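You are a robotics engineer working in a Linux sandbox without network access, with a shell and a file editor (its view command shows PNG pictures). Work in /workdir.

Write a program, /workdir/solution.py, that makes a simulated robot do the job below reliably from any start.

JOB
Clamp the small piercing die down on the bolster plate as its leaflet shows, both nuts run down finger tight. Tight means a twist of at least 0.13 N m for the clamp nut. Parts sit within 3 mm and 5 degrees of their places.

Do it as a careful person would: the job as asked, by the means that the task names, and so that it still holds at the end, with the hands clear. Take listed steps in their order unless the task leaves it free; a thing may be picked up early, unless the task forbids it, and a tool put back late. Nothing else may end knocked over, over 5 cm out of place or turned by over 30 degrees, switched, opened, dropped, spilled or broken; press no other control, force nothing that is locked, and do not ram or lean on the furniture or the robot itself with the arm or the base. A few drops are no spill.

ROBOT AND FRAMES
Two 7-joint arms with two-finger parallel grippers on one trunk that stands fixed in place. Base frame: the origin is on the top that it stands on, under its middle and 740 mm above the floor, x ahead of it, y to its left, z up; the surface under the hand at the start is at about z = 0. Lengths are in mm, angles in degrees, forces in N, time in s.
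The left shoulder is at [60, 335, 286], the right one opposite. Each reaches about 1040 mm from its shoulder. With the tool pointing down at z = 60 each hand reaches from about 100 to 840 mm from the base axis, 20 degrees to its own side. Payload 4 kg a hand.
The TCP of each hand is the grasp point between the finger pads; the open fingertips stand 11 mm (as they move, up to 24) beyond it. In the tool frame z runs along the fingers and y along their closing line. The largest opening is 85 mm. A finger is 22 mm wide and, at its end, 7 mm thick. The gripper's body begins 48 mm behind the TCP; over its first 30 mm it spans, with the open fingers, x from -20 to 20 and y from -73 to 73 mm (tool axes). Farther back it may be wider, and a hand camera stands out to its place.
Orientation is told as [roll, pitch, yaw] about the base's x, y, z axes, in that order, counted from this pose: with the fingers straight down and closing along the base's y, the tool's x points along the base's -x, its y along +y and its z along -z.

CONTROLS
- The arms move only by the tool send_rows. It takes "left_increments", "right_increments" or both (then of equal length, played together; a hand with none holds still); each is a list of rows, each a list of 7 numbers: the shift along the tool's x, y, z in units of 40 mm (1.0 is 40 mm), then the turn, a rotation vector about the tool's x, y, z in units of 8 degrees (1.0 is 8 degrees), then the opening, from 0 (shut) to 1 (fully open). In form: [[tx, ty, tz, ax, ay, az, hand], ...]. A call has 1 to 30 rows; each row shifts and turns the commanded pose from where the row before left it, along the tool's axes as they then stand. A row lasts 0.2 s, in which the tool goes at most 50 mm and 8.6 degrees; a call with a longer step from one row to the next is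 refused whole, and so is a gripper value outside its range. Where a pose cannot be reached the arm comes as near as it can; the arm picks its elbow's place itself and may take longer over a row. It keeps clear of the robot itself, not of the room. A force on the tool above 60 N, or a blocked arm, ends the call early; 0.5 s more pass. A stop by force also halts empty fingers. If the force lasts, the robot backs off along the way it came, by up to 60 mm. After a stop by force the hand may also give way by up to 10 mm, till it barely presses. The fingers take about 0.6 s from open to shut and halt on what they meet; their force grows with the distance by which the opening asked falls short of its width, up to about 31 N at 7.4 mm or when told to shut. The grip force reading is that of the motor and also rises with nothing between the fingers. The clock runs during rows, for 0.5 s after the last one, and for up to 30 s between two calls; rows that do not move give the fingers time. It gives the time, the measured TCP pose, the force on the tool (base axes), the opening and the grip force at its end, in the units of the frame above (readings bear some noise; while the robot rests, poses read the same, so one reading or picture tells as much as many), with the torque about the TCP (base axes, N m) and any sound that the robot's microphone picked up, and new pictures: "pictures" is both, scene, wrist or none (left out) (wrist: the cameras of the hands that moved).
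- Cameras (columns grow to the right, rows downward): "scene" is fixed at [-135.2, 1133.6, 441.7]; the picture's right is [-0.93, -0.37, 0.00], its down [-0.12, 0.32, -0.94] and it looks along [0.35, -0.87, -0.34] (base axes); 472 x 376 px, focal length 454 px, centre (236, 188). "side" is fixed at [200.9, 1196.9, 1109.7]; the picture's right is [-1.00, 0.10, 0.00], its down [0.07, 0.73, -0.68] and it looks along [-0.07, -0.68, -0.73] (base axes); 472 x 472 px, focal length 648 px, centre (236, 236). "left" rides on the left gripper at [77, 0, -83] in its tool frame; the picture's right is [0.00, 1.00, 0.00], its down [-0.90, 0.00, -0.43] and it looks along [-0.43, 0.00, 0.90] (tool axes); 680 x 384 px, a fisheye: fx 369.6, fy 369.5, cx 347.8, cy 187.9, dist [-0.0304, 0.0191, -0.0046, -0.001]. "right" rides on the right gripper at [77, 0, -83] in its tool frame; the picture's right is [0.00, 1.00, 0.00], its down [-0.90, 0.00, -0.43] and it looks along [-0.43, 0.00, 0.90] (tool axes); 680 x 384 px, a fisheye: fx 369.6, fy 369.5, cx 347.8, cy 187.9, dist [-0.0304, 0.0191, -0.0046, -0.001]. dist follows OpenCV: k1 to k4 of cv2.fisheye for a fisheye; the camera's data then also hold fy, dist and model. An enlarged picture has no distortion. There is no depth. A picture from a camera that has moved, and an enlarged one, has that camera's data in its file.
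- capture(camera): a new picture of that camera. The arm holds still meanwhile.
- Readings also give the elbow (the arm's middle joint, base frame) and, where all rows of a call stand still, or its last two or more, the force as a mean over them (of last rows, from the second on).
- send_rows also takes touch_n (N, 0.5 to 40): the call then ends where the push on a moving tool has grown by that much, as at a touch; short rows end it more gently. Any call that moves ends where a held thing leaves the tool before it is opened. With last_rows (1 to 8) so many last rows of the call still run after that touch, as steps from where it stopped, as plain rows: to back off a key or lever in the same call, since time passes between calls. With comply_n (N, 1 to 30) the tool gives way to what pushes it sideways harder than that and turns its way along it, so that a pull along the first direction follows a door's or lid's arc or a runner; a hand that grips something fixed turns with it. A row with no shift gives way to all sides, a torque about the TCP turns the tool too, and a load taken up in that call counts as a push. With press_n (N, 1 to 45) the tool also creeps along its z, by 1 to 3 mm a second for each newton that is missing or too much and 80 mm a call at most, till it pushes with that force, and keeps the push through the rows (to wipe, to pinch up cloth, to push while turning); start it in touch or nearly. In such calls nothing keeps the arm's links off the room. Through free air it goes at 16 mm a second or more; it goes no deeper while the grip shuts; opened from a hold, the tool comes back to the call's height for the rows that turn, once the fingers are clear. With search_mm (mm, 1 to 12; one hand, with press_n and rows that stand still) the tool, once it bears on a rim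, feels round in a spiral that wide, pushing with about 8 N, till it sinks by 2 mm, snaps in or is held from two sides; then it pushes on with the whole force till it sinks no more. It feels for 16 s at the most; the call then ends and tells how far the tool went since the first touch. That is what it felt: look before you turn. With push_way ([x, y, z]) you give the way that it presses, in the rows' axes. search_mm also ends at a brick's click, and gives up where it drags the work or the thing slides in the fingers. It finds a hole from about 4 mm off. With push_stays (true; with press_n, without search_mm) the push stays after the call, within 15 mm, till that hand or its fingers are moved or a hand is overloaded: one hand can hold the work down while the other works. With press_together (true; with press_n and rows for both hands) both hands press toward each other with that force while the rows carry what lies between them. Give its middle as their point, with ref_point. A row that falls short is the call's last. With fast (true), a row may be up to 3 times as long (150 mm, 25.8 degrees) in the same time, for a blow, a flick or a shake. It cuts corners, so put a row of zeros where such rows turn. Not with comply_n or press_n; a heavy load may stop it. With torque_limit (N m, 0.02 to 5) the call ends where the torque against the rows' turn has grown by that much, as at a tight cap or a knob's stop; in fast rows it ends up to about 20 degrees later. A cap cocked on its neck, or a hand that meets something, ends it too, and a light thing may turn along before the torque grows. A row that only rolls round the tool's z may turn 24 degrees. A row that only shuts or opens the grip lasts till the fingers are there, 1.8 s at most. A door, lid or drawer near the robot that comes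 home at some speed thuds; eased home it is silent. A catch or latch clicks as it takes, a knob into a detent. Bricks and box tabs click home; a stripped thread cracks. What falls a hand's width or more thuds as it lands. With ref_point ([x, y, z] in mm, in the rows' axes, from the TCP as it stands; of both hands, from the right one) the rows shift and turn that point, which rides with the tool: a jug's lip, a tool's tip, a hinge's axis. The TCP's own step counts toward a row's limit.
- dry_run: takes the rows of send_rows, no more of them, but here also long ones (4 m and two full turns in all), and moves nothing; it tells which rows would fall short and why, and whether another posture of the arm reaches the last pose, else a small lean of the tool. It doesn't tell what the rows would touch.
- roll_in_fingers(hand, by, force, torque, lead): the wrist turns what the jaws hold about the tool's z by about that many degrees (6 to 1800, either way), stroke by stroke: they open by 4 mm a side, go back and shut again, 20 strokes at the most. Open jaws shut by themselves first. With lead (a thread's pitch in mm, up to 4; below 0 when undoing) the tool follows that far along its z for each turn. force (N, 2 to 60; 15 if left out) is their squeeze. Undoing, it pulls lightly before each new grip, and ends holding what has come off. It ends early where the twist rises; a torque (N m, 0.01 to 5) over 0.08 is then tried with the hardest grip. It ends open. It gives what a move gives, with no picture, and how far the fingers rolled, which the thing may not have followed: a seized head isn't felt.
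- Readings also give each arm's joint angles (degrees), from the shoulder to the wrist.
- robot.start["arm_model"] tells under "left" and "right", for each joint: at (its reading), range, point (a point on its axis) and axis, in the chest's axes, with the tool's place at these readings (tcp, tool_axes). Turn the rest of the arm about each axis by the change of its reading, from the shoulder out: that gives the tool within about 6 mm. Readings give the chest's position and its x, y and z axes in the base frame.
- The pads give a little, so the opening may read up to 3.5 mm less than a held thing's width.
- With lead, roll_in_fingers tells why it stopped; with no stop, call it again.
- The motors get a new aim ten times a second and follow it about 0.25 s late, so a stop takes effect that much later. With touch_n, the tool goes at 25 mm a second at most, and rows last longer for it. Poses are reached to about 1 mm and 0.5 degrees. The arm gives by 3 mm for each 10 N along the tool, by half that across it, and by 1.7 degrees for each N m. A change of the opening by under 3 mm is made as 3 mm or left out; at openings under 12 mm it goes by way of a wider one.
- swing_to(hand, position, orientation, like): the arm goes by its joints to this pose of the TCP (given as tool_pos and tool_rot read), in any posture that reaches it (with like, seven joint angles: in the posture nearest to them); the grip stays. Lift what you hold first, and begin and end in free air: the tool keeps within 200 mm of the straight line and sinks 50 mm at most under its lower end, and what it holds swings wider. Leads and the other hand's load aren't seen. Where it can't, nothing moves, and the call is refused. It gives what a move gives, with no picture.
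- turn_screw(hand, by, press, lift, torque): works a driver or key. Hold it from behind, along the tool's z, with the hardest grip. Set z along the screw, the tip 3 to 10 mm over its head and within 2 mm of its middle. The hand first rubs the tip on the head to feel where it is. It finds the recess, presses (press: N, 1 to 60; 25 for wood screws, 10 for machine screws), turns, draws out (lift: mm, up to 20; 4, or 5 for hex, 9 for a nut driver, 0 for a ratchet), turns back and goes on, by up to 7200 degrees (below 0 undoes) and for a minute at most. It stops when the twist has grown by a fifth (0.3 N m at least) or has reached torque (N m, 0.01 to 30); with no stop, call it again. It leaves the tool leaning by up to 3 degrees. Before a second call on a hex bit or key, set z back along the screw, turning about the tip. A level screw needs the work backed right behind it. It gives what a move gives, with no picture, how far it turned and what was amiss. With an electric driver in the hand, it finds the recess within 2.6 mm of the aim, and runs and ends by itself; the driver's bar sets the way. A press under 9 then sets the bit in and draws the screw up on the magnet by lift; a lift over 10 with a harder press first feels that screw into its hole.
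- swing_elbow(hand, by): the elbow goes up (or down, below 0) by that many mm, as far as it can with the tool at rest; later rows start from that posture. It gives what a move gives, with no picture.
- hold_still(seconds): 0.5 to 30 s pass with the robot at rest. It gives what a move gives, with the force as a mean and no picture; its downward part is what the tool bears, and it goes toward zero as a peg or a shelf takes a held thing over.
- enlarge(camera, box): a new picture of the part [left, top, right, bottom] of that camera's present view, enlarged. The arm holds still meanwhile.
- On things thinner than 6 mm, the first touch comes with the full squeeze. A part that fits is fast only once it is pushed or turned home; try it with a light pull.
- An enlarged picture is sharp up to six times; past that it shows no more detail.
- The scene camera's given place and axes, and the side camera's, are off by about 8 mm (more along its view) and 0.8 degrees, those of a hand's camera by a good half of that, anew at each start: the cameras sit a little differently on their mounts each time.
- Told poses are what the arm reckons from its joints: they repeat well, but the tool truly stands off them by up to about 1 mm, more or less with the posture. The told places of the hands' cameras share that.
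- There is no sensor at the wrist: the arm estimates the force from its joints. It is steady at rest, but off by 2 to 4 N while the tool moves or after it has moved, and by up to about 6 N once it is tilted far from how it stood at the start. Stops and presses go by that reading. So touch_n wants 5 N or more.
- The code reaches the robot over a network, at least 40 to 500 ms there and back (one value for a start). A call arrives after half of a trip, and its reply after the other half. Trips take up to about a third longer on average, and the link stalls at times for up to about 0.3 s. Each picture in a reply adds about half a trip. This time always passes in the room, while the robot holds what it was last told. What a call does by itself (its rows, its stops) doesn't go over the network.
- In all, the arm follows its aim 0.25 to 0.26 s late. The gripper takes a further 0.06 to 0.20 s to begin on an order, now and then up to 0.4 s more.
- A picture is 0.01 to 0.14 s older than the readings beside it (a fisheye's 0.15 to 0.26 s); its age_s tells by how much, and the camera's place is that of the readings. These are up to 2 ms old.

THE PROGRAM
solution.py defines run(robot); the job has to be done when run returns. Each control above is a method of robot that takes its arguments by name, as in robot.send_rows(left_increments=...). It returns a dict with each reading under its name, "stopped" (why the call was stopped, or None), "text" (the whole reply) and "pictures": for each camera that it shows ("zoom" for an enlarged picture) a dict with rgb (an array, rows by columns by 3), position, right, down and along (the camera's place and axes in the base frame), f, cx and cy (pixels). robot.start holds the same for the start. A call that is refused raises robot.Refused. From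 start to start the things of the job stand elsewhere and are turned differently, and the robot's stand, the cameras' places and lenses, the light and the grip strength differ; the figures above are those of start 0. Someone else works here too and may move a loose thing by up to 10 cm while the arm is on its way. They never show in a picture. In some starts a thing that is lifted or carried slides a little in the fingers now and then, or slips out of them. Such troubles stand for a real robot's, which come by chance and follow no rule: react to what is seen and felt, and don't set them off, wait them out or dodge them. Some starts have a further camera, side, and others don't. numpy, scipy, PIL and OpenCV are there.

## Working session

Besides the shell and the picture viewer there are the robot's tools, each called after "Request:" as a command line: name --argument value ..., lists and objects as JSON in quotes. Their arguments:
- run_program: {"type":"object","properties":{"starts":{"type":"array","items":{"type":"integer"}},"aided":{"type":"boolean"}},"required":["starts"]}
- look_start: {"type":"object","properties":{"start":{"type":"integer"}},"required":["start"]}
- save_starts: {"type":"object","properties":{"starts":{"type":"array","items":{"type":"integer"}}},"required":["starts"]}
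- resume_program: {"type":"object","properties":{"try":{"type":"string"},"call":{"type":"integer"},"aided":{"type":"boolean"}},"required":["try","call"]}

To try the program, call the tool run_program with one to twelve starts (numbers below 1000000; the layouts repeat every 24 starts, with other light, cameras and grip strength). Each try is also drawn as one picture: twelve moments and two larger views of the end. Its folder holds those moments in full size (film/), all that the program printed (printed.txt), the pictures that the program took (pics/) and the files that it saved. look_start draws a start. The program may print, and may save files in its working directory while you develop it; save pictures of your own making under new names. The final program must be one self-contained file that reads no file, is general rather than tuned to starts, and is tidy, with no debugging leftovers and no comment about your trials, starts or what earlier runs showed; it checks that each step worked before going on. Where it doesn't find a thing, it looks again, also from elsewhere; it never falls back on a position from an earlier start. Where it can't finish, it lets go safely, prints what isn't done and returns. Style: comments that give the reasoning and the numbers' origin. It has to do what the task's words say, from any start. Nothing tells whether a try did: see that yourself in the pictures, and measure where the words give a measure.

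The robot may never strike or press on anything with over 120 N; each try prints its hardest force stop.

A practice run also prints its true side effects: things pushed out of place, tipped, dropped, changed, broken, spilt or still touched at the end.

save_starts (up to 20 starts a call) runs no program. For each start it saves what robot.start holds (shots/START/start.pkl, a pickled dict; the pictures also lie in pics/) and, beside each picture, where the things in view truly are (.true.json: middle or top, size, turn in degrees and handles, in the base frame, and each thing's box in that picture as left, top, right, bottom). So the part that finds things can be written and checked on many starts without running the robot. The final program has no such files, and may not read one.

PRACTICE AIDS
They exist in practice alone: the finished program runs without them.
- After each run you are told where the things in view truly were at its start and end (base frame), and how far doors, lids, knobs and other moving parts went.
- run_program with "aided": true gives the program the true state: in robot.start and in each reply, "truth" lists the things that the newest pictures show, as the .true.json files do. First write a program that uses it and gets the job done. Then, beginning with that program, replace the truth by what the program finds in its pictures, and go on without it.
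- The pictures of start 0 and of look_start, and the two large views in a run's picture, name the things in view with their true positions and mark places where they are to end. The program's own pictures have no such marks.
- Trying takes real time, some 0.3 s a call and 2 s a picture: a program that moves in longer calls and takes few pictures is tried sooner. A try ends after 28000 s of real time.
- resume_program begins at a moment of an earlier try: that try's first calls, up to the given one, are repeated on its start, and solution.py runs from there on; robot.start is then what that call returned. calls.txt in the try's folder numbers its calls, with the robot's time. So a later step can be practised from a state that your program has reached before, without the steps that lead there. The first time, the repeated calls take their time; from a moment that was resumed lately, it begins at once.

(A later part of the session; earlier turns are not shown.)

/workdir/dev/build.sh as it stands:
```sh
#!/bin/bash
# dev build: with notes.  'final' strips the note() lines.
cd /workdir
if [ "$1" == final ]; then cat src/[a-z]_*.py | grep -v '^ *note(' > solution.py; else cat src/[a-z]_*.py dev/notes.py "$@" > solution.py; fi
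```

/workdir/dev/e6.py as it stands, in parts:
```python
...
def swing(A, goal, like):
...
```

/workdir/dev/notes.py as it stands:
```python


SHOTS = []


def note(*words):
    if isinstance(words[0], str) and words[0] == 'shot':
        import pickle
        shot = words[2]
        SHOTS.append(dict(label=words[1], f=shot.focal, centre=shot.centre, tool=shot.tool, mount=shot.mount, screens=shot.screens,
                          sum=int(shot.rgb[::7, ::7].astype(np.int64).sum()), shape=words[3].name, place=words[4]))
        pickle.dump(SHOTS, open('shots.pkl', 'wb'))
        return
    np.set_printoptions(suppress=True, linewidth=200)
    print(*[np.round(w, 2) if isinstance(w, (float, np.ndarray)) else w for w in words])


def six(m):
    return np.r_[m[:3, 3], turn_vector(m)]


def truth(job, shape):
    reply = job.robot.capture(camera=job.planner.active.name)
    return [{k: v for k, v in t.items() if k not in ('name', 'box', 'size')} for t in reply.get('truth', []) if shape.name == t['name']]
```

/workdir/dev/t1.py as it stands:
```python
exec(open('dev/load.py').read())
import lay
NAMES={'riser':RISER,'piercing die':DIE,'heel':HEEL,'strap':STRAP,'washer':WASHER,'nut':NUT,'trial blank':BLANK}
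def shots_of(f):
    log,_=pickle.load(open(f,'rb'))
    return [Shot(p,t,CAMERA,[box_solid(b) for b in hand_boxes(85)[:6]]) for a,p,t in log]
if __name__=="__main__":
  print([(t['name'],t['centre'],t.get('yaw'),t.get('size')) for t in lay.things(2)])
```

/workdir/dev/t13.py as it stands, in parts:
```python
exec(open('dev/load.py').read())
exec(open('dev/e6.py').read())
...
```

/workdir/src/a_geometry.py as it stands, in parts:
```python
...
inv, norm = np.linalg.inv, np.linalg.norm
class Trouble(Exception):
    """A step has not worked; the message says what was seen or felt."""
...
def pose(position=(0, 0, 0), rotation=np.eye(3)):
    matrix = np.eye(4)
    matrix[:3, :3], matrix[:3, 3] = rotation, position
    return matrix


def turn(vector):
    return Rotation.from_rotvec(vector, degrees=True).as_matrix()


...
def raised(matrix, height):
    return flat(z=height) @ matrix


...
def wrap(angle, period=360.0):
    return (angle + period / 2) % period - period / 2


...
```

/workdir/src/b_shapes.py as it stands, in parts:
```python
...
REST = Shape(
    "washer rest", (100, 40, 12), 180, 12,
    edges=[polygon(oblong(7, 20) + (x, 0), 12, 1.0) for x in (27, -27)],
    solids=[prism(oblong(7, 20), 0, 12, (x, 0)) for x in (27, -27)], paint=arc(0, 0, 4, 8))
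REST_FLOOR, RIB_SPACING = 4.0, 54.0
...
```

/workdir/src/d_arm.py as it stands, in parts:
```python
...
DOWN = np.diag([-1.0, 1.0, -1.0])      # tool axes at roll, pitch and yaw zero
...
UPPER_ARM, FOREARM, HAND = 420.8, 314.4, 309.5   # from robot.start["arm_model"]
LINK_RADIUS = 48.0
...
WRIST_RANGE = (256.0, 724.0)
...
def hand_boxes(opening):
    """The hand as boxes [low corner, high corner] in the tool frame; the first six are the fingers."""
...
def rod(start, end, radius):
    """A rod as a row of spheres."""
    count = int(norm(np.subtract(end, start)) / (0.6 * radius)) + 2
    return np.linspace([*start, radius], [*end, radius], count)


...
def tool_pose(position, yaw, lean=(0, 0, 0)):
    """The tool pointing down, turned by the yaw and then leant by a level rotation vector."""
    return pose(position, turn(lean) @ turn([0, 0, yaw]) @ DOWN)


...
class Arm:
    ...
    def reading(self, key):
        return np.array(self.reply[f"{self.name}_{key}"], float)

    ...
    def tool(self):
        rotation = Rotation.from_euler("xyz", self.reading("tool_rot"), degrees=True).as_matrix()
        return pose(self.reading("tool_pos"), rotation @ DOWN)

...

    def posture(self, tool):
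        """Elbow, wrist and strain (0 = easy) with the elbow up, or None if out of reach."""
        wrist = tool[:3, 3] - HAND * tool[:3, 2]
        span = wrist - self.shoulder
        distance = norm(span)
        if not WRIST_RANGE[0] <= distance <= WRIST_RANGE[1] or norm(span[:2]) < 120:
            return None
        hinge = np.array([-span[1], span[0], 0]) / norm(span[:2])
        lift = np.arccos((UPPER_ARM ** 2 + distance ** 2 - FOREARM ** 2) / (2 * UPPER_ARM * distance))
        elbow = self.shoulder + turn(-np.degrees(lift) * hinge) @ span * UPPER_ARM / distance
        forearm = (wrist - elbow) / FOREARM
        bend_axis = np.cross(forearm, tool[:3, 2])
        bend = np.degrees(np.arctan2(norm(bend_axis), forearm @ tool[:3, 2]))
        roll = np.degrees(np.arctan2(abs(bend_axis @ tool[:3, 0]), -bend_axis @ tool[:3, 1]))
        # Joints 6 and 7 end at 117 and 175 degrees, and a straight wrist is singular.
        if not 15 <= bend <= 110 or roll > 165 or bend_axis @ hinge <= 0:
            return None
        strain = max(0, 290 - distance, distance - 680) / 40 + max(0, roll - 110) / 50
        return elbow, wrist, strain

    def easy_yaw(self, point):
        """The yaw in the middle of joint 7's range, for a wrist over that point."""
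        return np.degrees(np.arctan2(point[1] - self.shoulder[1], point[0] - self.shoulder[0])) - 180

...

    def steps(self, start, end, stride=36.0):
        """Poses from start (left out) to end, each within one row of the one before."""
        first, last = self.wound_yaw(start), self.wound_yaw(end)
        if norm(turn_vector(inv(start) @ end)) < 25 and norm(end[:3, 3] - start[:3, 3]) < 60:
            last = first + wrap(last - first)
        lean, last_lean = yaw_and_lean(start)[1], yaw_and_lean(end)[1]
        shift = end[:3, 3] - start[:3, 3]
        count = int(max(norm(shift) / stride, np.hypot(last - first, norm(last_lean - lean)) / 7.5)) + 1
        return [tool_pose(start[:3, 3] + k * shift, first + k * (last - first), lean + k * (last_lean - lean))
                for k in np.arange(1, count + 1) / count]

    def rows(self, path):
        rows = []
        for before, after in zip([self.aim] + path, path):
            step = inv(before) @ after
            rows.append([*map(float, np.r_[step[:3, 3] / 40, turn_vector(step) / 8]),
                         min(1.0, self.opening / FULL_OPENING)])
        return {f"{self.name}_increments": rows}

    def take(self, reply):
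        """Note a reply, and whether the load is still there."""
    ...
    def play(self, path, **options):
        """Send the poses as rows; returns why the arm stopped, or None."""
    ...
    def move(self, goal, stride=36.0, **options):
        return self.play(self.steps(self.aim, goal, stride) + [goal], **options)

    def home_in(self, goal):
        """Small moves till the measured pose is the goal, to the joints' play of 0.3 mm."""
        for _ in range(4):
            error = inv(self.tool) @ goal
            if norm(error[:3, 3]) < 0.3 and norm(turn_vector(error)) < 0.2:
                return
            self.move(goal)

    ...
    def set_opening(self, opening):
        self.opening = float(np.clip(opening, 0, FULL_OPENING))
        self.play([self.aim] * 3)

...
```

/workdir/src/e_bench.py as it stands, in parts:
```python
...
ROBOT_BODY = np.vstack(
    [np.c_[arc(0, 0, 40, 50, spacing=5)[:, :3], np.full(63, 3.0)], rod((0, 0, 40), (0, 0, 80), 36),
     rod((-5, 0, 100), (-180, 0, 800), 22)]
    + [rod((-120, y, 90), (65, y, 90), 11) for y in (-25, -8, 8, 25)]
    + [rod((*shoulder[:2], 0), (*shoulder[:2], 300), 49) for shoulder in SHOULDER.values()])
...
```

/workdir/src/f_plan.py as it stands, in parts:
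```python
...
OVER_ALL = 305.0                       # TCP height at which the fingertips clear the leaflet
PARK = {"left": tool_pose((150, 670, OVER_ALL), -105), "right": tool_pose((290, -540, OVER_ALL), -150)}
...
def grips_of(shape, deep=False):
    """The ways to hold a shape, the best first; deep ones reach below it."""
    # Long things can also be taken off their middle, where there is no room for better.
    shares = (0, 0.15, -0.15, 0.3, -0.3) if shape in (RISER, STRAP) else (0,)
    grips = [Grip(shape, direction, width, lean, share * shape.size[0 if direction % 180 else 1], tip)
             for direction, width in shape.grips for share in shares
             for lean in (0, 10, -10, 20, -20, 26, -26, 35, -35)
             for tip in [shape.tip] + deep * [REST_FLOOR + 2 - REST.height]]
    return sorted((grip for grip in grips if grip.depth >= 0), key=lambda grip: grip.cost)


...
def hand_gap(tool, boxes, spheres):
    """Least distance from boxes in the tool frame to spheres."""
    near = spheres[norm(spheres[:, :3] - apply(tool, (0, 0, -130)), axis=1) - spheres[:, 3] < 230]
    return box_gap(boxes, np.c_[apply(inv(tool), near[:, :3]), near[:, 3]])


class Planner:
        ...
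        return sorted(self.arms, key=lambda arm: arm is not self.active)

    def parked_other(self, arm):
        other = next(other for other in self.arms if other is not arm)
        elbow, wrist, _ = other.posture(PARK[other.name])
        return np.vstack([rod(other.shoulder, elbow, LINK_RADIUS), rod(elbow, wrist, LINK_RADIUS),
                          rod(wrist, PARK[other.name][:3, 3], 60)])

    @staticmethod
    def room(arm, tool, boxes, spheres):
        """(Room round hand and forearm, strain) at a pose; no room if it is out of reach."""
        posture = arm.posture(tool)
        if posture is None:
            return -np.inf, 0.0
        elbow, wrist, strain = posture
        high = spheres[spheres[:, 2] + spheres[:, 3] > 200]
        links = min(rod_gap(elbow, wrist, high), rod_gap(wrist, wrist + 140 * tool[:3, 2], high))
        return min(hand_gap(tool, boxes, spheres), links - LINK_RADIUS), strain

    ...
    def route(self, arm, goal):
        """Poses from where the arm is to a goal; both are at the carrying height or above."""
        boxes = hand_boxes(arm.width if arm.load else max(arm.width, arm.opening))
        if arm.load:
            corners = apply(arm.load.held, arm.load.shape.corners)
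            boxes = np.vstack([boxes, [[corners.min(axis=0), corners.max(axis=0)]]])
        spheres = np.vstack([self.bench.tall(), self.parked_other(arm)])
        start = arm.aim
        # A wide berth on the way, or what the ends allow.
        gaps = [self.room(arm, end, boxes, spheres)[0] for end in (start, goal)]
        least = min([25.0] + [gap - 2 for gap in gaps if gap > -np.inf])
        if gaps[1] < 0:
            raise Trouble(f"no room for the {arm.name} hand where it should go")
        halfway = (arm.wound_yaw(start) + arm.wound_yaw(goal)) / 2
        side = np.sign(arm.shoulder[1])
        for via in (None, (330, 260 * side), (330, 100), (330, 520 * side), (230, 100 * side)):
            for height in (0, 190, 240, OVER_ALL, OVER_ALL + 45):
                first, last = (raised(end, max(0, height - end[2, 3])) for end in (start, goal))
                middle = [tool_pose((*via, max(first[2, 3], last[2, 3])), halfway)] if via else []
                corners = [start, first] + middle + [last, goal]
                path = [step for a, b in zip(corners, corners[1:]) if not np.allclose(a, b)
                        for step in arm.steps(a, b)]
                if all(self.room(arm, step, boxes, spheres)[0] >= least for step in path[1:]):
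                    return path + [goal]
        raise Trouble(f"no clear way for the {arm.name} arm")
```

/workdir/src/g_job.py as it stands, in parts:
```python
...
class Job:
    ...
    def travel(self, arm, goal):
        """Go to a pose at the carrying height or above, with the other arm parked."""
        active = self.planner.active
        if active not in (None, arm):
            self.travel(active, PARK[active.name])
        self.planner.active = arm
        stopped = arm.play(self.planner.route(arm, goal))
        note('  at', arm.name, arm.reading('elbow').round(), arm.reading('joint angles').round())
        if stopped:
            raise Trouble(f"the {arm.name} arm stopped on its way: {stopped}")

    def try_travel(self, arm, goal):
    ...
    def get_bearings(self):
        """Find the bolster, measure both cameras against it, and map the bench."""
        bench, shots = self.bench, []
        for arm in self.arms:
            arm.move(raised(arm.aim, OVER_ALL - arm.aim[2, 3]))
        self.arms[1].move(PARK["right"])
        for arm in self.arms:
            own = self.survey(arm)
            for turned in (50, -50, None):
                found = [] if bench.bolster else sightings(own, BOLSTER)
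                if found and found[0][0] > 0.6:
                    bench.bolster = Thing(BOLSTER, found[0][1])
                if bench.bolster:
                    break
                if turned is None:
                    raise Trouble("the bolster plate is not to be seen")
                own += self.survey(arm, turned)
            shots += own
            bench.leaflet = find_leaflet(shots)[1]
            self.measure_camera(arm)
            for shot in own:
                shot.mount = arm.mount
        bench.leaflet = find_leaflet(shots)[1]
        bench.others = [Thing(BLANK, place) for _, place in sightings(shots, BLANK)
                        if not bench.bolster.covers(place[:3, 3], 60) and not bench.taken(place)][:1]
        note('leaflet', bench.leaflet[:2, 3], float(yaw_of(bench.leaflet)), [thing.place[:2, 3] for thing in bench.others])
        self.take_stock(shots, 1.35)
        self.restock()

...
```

```bash
cd /workdir && python3 - <<'EOF'
import re
s=open('src/d_arm.py').read()
old=s[s.index("    def posture(self, tool):"):s.index("    def easy_yaw")]
new='''    def links(self, tool):
        """Elbow and wrist for a pose, with the elbow straight up."""
        wrist = tool[:3, 3] - HAND * tool[:3, 2]
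        span = wrist - self.shoulder
        hinge = np.array([-span[1], span[0], 0]) / norm(span[:2])
        lift = np.arccos(min(1.0, (UPPER_ARM ** 2 + span @ span - FOREARM ** 2) / (2 * UPPER_ARM * norm(span))))
        return self.shoulder + turn(-np.degrees(lift) * hinge) @ span * UPPER_ARM / norm(span), wrist

    def strain(self, tool):
        """How near a pose takes the joints to their ends: 0 is easy, inf is out of reach."""
        elbow, wrist = self.links(tool)
        upper, forearm, distance = elbow - self.shoulder, wrist - elbow, norm(wrist - self.shoulder)
        bend_axis = np.cross(forearm, tool[:3, 2])
        bend = np.degrees(np.arctan2(norm(bend_axis), forearm @ tool[:3, 2]))
        roll = np.degrees(np.arctan2(abs(bend_axis @ tool[:3, 0]), -bend_axis @ tool[:3, 1]))
        # Joints 6 and 7 end at 117 and 175 degrees; a straight wrist is singular, as is one over the shoulder.
        if not (WRIST_RANGE[0] <= distance <= WRIST_RANGE[1] and norm((upper + forearm)[:2]) > 120
                and 15 <= bend <= 110 and roll <= 165 and bend_axis @ np.cross(upper, forearm) > 0):
            return np.inf
        return max(0, 290 - distance, distance - 680) / 40 + max(0, roll - 110) / 50

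    def joints(self, tool):
        """The joint angles of that posture: each joint in turn sets one more direction right."""
        model = self.robot.start["arm_model"][self.name]
        axes, points, tool_axes = (np.array(model[key]) for key in ("axis", "point", "tool_axes"))
        elbow, wrist = self.links(tool)
        upper, forearm = elbow - self.shoulder, wrist - elbow
        directions = [(axes[1], np.cross(upper, forearm)), (points[3] - points[1], upper),
                      (axes[3], np.cross(upper, forearm)), (points[5] - points[3], forearm),
                      (axes[5], np.cross(forearm, tool[:3, 2])), (tool_axes[2], tool[:3, 2]),
                      (tool_axes[1], tool[:3, 1])]
        turned, changes = np.eye(3), []
        for axis, (first, last) in zip(axes, directions):
            axis = turned @ axis
            first, last = np.cross(axis, turned @ first), np.cross(axis, last)
            changes.append(np.degrees(np.arctan2(axis @ np.cross(first, last), first @ last)))
            turned = turn(changes[-1] * axis) @ turned
        return wrap(np.add(model["at"], changes))

'''
s=s.replace(old,new)
s=s.replace('''    def steps(self, start, end, stride=36.0):
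        """Poses from start (left out) to end, each within one row of the one before."""''','''    def steps(self, start, end, stride=36.0, sweep=7.5):
        """Poses from start (left out) to end, so many mm and degrees apart: by default, one row."""''')
s=s.replace("np.hypot(last - first, norm(last_lean - lean)) / 7.5))","np.hypot(last - first, norm(last_lean - lean)) / sweep))")
s=s.replace('''    def home_in(self, goal):''','''    def swing(self, goal):
        """Go to a pose by the joints.  Rows would let the elbow drift round till a joint is at its end."""
        angles = Rotation.from_matrix(goal[:3, :3] @ DOWN).as_euler("xyz", degrees=True)
        try:
            self.take(self.robot.swing_to(hand=self.name, position=goal[:3, 3].tolist(),
                                          orientation=angles.tolist(), like=self.joints(goal).tolist()))
        except self.robot.Refused as refusal:
            raise Trouble(f"the {self.name} arm cannot go there: {refusal}") from refusal
        if self.reply["stopped"]:
            raise Trouble(f"the {self.name} arm stopped on its way: {self.reply['stopped']}")

    def home_in(self, goal):''')
open('src/d_arm.py','w').write(s)

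s=open('src/f_plan.py').read()
s=s.replace("elbow, wrist, _ = other.posture(PARK[other.name])","elbow, wrist = other.links(PARK[other.name])")
s=s.replace('''        posture = arm.posture(tool)
        if posture is None:
            return -np.inf, 0.0
        elbow, wrist, strain = posture
''','''        strain = arm.strain(tool)
        if strain == np.inf:
            return -np.inf, strain
        elbow, wrist = arm.links(tool)
''')
s=s.replace('''                path = [step for a, b in zip(corners, corners[1:]) if not np.allclose(a, b)
                        for step in arm.steps(a, b)]
                if all(self.room(arm, step, boxes, spheres)[0] >= least for step in path[1:]):
                    return path + [goal]
''','''                legs = [(a, b) for a, b in zip(corners, corners[1:]) if not np.allclose(a, b)]
                path = [step for leg in legs for step in arm.steps(*leg)]
                if all(self.room(arm, step, boxes, spheres)[0] >= least for step in path[1:]):
                    # The joints take a curve from one pose to the next: 4 mm off the line in 100 mm.
                    return [step for leg in legs for step in arm.steps(*leg, 100.0 if least > 10 else 50.0, 35.0)]
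''')
open('src/f_plan.py','w').write(s)

s=open('src/g_job.py').read()
s=s.replace('''        stopped = arm.play(self.planner.route(arm, goal))
        note('  at', arm.name, arm.reading('elbow').round(), arm.reading('joint angles').round())
        if stopped:
            raise Trouble(f"the {arm.name} arm stopped on its way: {stopped}")
''','''        for step in self.planner.route(arm, goal):
            arm.swing(step)
        if not arm.load and abs(arm.width - arm.opening) > 2:
            arm.set_opening(arm.opening)
''')
s=s.replace('''            arm.move(raised(arm.aim, OVER_ALL - arm.aim[2, 3]))
        self.arms[1].move(PARK["right"])
''','''            arm.swing(tool_pose((*arm.aim[:2, 3], OVER_ALL), arm.easy_yaw(arm.aim[:2, 3])))
        self.arms[1].swing(PARK["right"])
''')
open('src/g_job.py','w').write(s)
s=open('src/f_plan.py').read()
s=s.replace("for tip in [shape.tip] + deep * [REST_FLOOR + 2 - REST.height]]","for tip in ([shape.tip, REST_FLOOR + 2 - REST.height] if deep else [shape.tip])]")
open('src/f_plan.py','w').write(s)
EOF
cat > dev/e7.py <<'EOF'
def run(robot):
    import pickle
    job=Job(robot); L,R=job.arms; rng=np.random.default_rng(0); out=[]
    for arm in job.arms: arm.swing(tool_pose((*arm.aim[:2, 3], OVER_ALL), arm.easy_yaw(arm.aim[:2, 3])))
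    R.swing(PARK['right'])
    for A in (L,R):
        job.travel(A,tool_pose((300,100,305),A.easy_yaw((300,100))))
        body=np.vstack([ROBOT_BODY,job.planner.parked_other(A)]); n=0
        A.set_opening(45)
        while n<130:
            p=(rng.uniform(60,260),rng.uniform(-200,560),rng.choice([20,140])); yaw=rng.uniform(-180,180)
            g=tool_pose(p,yaw)@pose(rotation=turn([0,rng.choice([0,0,0,20,-20]),0]))
            gap=min(job.planner.room(A,raised(g,z),hand_boxes(45),body)[0] for z in (0,60,120))
            if not 0<gap<50: continue
            top=raised(g,305-p[2])
            if job.planner.room(A,top,hand_boxes(45),body)[0]<0: continue
            n+=1
            path=A.steps(A.aim,top,60,20)+A.steps(top,g,40)
            r=robot.dry_run(**A.rows(path[-30:]))
            out.append((A.name,g,gap,len(path),r['text']))
    pickle.dump(out,open('probe.pkl','wb'))
    for g in (tool_pose((200,342,305),-110),tool_pose((159,342,305),-110),tool_pose((159,342,160),-110),tool_pose((159,342,160),-20),tool_pose((140,342,160),-20),tool_pose((130,342,160),-20)):
        try: R.swing(g); note('ok',R.tool[:3,3],job.planner.room(R,g,hand_boxes(45),body)[0])
        except Trouble as t: note(t,job.planner.room(R,g,hand_boxes(45),body)[0])
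EOF
dev/build.sh dev/e7.py; grep -n "posture(" src/* dev/t5.py; grep -B3 -A3 "fell short" runs/025_start14/printed.txt | cut -c1-200 | head -30
```

```text
 check piercing die 0.88 [ 0.53  0.27  0.   -0.   -0.   -0.13]
PLAN heel block right transfer 1.38 36 -10 0 0.0 [159.13 342.04   0.  ]
  at right [163.  -0. 525.] [ 74.  55.  -8.  46.  -3.  76. -98.]
Trying again: the right arm stopped on its way: the arm fell short.
[170.5 328.8 157.4] None [{'centre': [262.0, 445.0, 19.0], 'yaw': -104.0, 'tilt': 0, 'foot_top_z': [0.0, 38.0]}, {'centre': [160.0, 342.0, 19.0], 'yaw': 17.0, 'tilt': 0, 'foot_top_z': [0.0, 38.0]}]
  at right [  98. -301.  704.] [ 44.   7. -18. 100.   2.  73. -33.]
  at right [ 182. -265.  683.] [ 30.  19.  -8.  83.   3.  77. -28.]
--
stock heel block 1.85 [159.27 342.37  -0.  ] -0.0
PLAN heel block right transfer 1.38 36 -10 0 0.0 [159.27 342.37  -0.  ]
  at right [157.   1. 528.] [ 75.  55.  -4.  45.  -6.  78. -98.]
Trying again: the right arm stopped on its way: the arm fell short.
[173.6 329.5 169.6] None [{'centre': [262.0, 445.0, 19.0], 'yaw': -104.0, 'tilt': 0, 'foot_top_z': [0.0, 38.0]}, {'centre': [160.0, 342.0, 19.0], 'yaw': 17.0, 'tilt': 0, 'foot_top_z': [0.0, 38.0]}]
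  at right [  92. -301.  704.] [ 49.   6. -12. 101.   2.  73. -32.]
  at right [ 177. -256.  683.] [ 34.  19.  -2.  83.   0.  77. -26.]
--
stock heel block 1.86 [159.41 342.24  -0.  ] 0.0
PLAN heel block right transfer 1.38 36 -10 0 0.0 [159.41 342.24  -0.  ]
  at right [148.   2. 530.] [ 76.  55.   0.  46.  -9.  77. -97.]
Trying again: the right arm stopped on its way: the arm fell short.
[173.6 329.4 168.7] None [{'centre': [262.0, 445.0, 19.0], 'yaw': -104.0, 'tilt': 0, 'foot_top_z': [0.0, 38.0]}, {'centre': [160.0, 342.0, 19.0], 'yaw': 17.0, 'tilt': 0, 'foot_top_z': [0.0, 38.0]}]
  at right [  90. -298.  704.] [ 54.   6.  -8. 100.   1.  74. -32.]
  at right [ 171. -251.  684.] [ 38.  19.   3.  84.  -1.  77. -25.]
--
stock heel block 1.84 [159.45 342.34  -0.  ] 0.0
PLAN heel block right transfer 1.38 36 -10 0 0.0 [159.45 342.34  -0.  ]
  at right [139.   6. 526.] [ 78.  55.   5.  45. -13.  78. -96.]
Trying again: the right arm stopped on its way: the arm fell short.
[173.1 330.  168.1] None [{'centre': [262.0, 445.0, 19.0], 'yaw': -104.0, 'tilt': 0, 'foot_top_z': [0.0, 38.0]}, {'centre': [160.0, 342.0, 19.0], 'yaw': 17.0, 'tilt': 0, 'foot_top_z': [0.0, 38.0]}]
  at right [  87. -297.  704.] [ 58.   6.  -2. 101.   0.  73. -30.]
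```

Request:
run_program --starts '[18]' --aided true

```text
start 18: the program ran to its end; ended at 105 s after 287 calls; force stops 0; side effects: none; picture: runs/027_start18/film.png
truly, at the start (base frame, mm): piercing die middle [131.0, 75.0, 15.0], turned -43.0 degrees; riser block middle [234.0, 461.0, 13.0], turned -5.0 degrees; heel block middle [394.0, 238.0, 19.0], turned 139.0 degrees; hairpin strap middle [562.0, -102.0, 6.0], turned -166.0 degrees; clamp washer middle [268.0, -62.0, 15.0], turned -109.0 degrees; riser block middle [437.0, 586.0, 13.0], turned 103.0 degrees; heel block middle [343.0, 434.0, 19.0], turned -46.0 degrees; hairpin strap middle [140.0, -109.0, 6.0], turned -124.0 degrees; clamp washer middle [250.0, -113.0, 15.0], turned -109.0 degrees; clamp nut middle [390.0, 103.0, 9.0], turned 37.0 degrees; clamp nut middle [224.0, 78.0, 9.0], turned 73.0 degrees; clamping leaflet middle [549.0, 222.0, 133.0], turned -91.0 degrees; light switch rocker middle [684.0, 450.0, 503.0], turned to 7.0 degrees (shut -7.0, open 7.0); washer rest middle [259.0, -88.0, 6.0], turned -109.0 degrees; trial blank middle [281.0, -305.0, 40.0], turned -90.0 degrees; blank stand middle [296.0, -305.0, 20.0], turned -90.0 degrees
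truly, at the end (base frame, mm): piercing die middle [131.0, 75.0, 15.0], turned -43.0 degrees; riser block middle [234.0, 461.0, 13.0], turned -5.0 degrees; heel block middle [394.0, 238.0, 19.0], turned 139.0 degrees; hairpin strap middle [562.0, -102.0, 6.0], turned -166.0 degrees; clamp washer middle [268.0, -62.0, 15.0], turned -109.0 degrees; riser block middle [437.0, 586.0, 13.0], turned 103.0 degrees; heel block middle [343.0, 434.0, 19.0], turned -46.0 degrees; hairpin strap middle [140.0, -109.0, 6.0], turned -124.0 degrees; clamp washer middle [250.0, -113.0, 15.0], turned -109.0 degrees; clamp nut middle [390.0, 103.0, 9.0], turned 37.0 degrees; clamp nut middle [224.0, 78.0, 9.0], turned 73.0 degrees; clamping leaflet middle [549.0, 222.0, 133.0], turned -91.0 degrees; washer rest middle [259.0, -88.0, 6.0], turned -109.0 degrees
truly, parts that move: light switch rocker turns from -7 (shut) to 7 (open) degrees: 7 at the start, 7 to 7 on the way, 7 at the end
the right arm cannot go there: it found no way there; nothing moved -inf
the right arm cannot go there: it found no way there; nothing moved -inf
the right arm cannot go there: it found no way there; nothing moved -17.54
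the right arm cannot go there: it found no way there; nothing moved -41.07
the right arm cannot go there: it found no way there; nothing moved -49.0
the right arm cannot go there: it found no way there; nothing moved -49.0
```

```bash
cd /workdir && cat > dev/t14.py <<'EOF'
exec(open('dev/load.py').read())
out=pickle.load(open('runs/027_start18/probe.pkl','rb'))
print(out[0][4]); k=0
parts={'pole':ROBOT_BODY[norm(ROBOT_BODY[:,:2]-(60,330),axis=1)*norm(ROBOT_BODY[:,:2]-(60,-330),axis=1)>1],'colL':ROBOT_BODY[norm(ROBOT_BODY[:,:2]-(60,330),axis=1)<1]}
for n,g,gap,l,t in sorted(out,key=lambda o:(o[0],o[2])):
    bad='every row is in reach' not in t
    gp={k:min(hand_gap(raised(g,z),hand_boxes(45),v) for z in (0,60,120)) for k,v in parts.items()}
    who=min(gp,key=gp.get)
    if bad or gap<12: print(n,g[:3,3].round(),f'gap {gap:.0f} {who} {gp[who]:.0f}','BAD '+t[:200].replace('\n',' ') if bad else 'ok')
EOF
python3 dev/t14.py | cut -c1-230
```

```text
every row is in reach
left [124. -57.  20.] gap 1 pole 1 ok
left [ 89. -54.  20.] gap 3 pole 3 ok
left [164. -49.  20.] gap 3 pole 3 ok
left [154. -65.  20.] gap 3 pole 3 ok
left [153.  18.  20.] gap 4 pole 4 ok
left [ 128. -200.  140.] gap 5 pole inf BAD left hand would fall short: row 9, 10, 11 (row 9: the arm would meet the other arm; short by 11.0 mm and 0.0 degrees; no clear posture reaches the last pose from here; it does with the t
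left [151.  24.  20.] gap 6 pole 6 ok
left [109.  -9.  20.] gap 6 pole 6 ok
left [ 164. -158.  140.] gap 8 pole 149 ok
left [ 70. -31. 140.] gap 8 pole 8 ok
left [166. -28.  20.] gap 9 pole 9 ok
left [ 169. -161.   20.] gap 9 pole 90 ok
left [  90. -128.   20.] gap 9 pole 48 ok
left [91. 25. 20.] gap 10 pole 10 ok
left [ 67.  65. 140.] gap 11 pole 11 ok
left [ 149. -193.  140.] gap 12 pole inf BAD left hand would fall short: row 10, 11 (row 10: the arm would meet the other arm; short by 34.0 mm and 0.0 degrees; another posture of the arm reaches the last pose)
right [140. 209.  20.] gap 0 colL 0 BAD right hand would fall short: row 10, 11, 12, 13 (row 10: the arm would meet the other arm; short by 34.0 mm and 0.0 degrees; another posture of the arm reaches the last pose)
right [149. 254.  20.] gap 0 colL 0 BAD right hand would fall short: row 7, 8, 9, 10, 11, 12 (row 7: the arm would meet the other arm; short by 10.0 mm and 0.0 degrees; another posture of the arm reaches the last pose)
right [66. 90. 20.] gap 2 pole 2 ok
right [141. 219. 140.] gap 2 colL 2 BAD right hand would fall short: row 8, 9 (row 8: the arm would meet the other arm; short by 6.0 mm and 0.0 degrees; no clear posture reaches the last pose from here; it does with the tool turne
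right [139. 141.  20.] gap 3 colL 14 ok
right [118.   3.  20.] gap 3 pole 3 ok
right [110. 210.  20.] gap 3 colL 3 BAD right hand would fall short: row 8, 9, 10, 11, 12 (row 8: the arm would meet the other arm; short by 18.0 mm and 0.0 degrees; another posture of the arm reaches the last pose)
right [ 79. 250. 140.] gap 4 colL 4 BAD right hand would fall short: row 10, 11, 12, 13, 14, 15 (row 10: the arm would meet the other arm; short by 11.0 mm and 8.0 degrees; no clear posture reaches the last pose from here; it does
right [138. -74.  20.] gap 4 pole 4 ok
right [ 99. 119.  20.] gap 4 pole 4 ok
right [134.  43.  20.] gap 5 pole 5 ok
right [194. 201.  20.] gap 5 colL 5 ok
right [ 72. 216.  20.] gap 7 colL 7 ok
right [164. 256. 140.] gap 7 colL 7 BAD right hand would fall short: row 6, 7, 8, 9 (row 6: the arm would meet the other arm; short by 19.0 mm and 0.0 degrees; another posture of the arm reaches the last pose)
right [96. 12. 20.] gap 8 pole 8 ok
right [171. 291.  20.] gap 9 colL 9 ok
right [92. 92. 20.] gap 9 pole 9 ok
right [158. 247.  20.] gap 9 colL 9 BAD right hand would fall short: row 11, 12, 13, 14, 15, 16, 17 (row 11: the arm would meet the other arm; short by 21.0 mm and 0.0 degrees; another posture of the arm reaches the last pose)
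right [117. 211.  20.] gap 10 colL 10 ok
right [ 75. 136.  20.] gap 11 colL 11 ok
```

```bash
cd /workdir && python3 - <<'EOF'
s=open('src/f_plan.py').read()
old=s[s.index("    def parked_other"):s.index("    @staticmethod")]
new='''    def parked_other(self, arm):
        """Spheres for the other arm, with the 15 mm that the robot itself keeps from it."""
        other = next(other for other in self.arms if other is not arm)
        corners = [other.shoulder * [1, 1, 0], other.shoulder, *other.links(PARK[other.name]), PARK[other.name][:3, 3]]
        return np.vstack([rod(a, b, LINK_RADIUS + 15) for a, b in zip(corners, corners[1:])])

'''
s=s.replace(old,new)
open('src/f_plan.py','w').write(s)
EOF
(python3 dev/t5.py 0 1 2 3 4 5 6 7 8 9 10 11 > /tmp/a.txt 2>&1 &  python3 dev/t5.py 12 13 14 15 16 17 18 19 20 21 22 23 > /tmp/b.txt 2>&1; wait); sleep 20; cat /tmp/a.txt /tmp/b.txt
```

```text
0 risR risL/-10(1.5) dieL/-10 heeL/-10 heeL strL strR wasR(2.6)D wasRD nutR nutR 4s
1 risL risL/-35(6.3) dieL/-10 heeL heeR strR strR wasR(1.6)D wasRD nutR nutL(1.7) 4s
2 risR risR/20(7.6) dieL/-10(1.5) heeL/-10 heeR/-10(1.7) strR strL/-10(1.7) wasL(2.0)D wasLD nutR nutRa20(2.6) 6s
3 risL risL/-10 dieR heeL heeR strR strR wasR(1.7)D wasRD nutL nutL 3s
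4 risR(1.7) risL/-10(6.1) dieL/-10 heeL heeL strL strR wasL(2.2)D wasLD nutL nutR 5s
5 risL(4.5) risL/-35(6.2) dieL/-10 heeL heeL strL strL wasL(2.2)D wasLD nutL nutR 4s
6 risR/10(2.5) risR/20(2.9) dieR/20(2.9) heeL heeL/-10 strL strL wasL(1.8)D wasLD nutL nutR 3s
7 risL risR(1.3) dieL/-20(2.5) heeL heeL strL strL wasL(1.5)D wasLD nutL nutLa10(1.2) 3s
8 risL risL dieL/-10 heeL/-20(2.0) heeR strL strL/-10 wasL(1.7)D wasLD nutL nutR 3s
9 risL risL dieR/10(2.0) heeL heeL strL strR(1.2) wasL(2.6)D wasLD nutL nutR 4s
10 risL risL dieL/-10(1.8) heeL heeR strL strR wasL(2.4)D wasLD nutL nutL 5s
11 risR(2.1) risR/10(2.6) dieL heeL heeR strL strL wasL(1.5)D wasLD nutL nutR 4s
12 risL risR/-10(1.6) dieL heeL heeL strR/-10(2.4) strR/-26(8.3) wasL(2.3)D wasL/-10(1.6)D nutL nutLa-20(3.4) 4s
13 risL risR dieL heeL heeR/20(2.6) strL strR wasL(2.0)D wasLD nutR(1.5) nutR 5s
14 risL/-10(1.5) risR/10(4.0) dieR heeL/-10(1.5) heeR/-20(2.5) strR strR wasR(1.9)D wasR/-10D nutR nutR 4s
15 risL risR/10(2.0) dieL/-26(3.5) heeL heeL strL strL wasL(2.1)D wasLD nutL nutR 3s
16 risL/-10(1.5) risL/-35(8.3) dieR/-10(1.6) heeR heeL/-10(1.5) strR strR wasL(2.8)D wasLD nutL nutRa-10(2.0) 4s
17 risL risL/-35(5.5) dieR heeL heeR/10(2.4) strL strL(2.7) wasL(1.7)D wasLD nutL nutL 4s
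18 risL/-10(1.5) risL/-10(1.6) dieR heeR heeL strL strL wasL(2.0)D wasLD nutL nutL/-26a20(7.3) STAGE nutL 7s
19 risL risL/-35(5.9) dieL/-26(3.3) heeL heeL/-10 strL strR wasL(2.2)D wasLD nutL nutL 3s
20 risR risL/-35(6.0) dieL/-10 heeL heeL strL strL wasL(1.9)D wasLD nutR nutR 3s
21 risR risL dieL/-26(2.6) heeL heeL strL strL/-10 wasL(1.8)D wasLD nutL nutL 2s
22 risL risL dieL/-20(2.5) heeL heeR/10(1.5) strL strL wasL(1.7)D wasRD nutL nutL 4s
23 risR risR/-35(5.9) dieL heeL heeL/-10 strL strR wasL(2.3)D wasLD nutL nutR 4s
```

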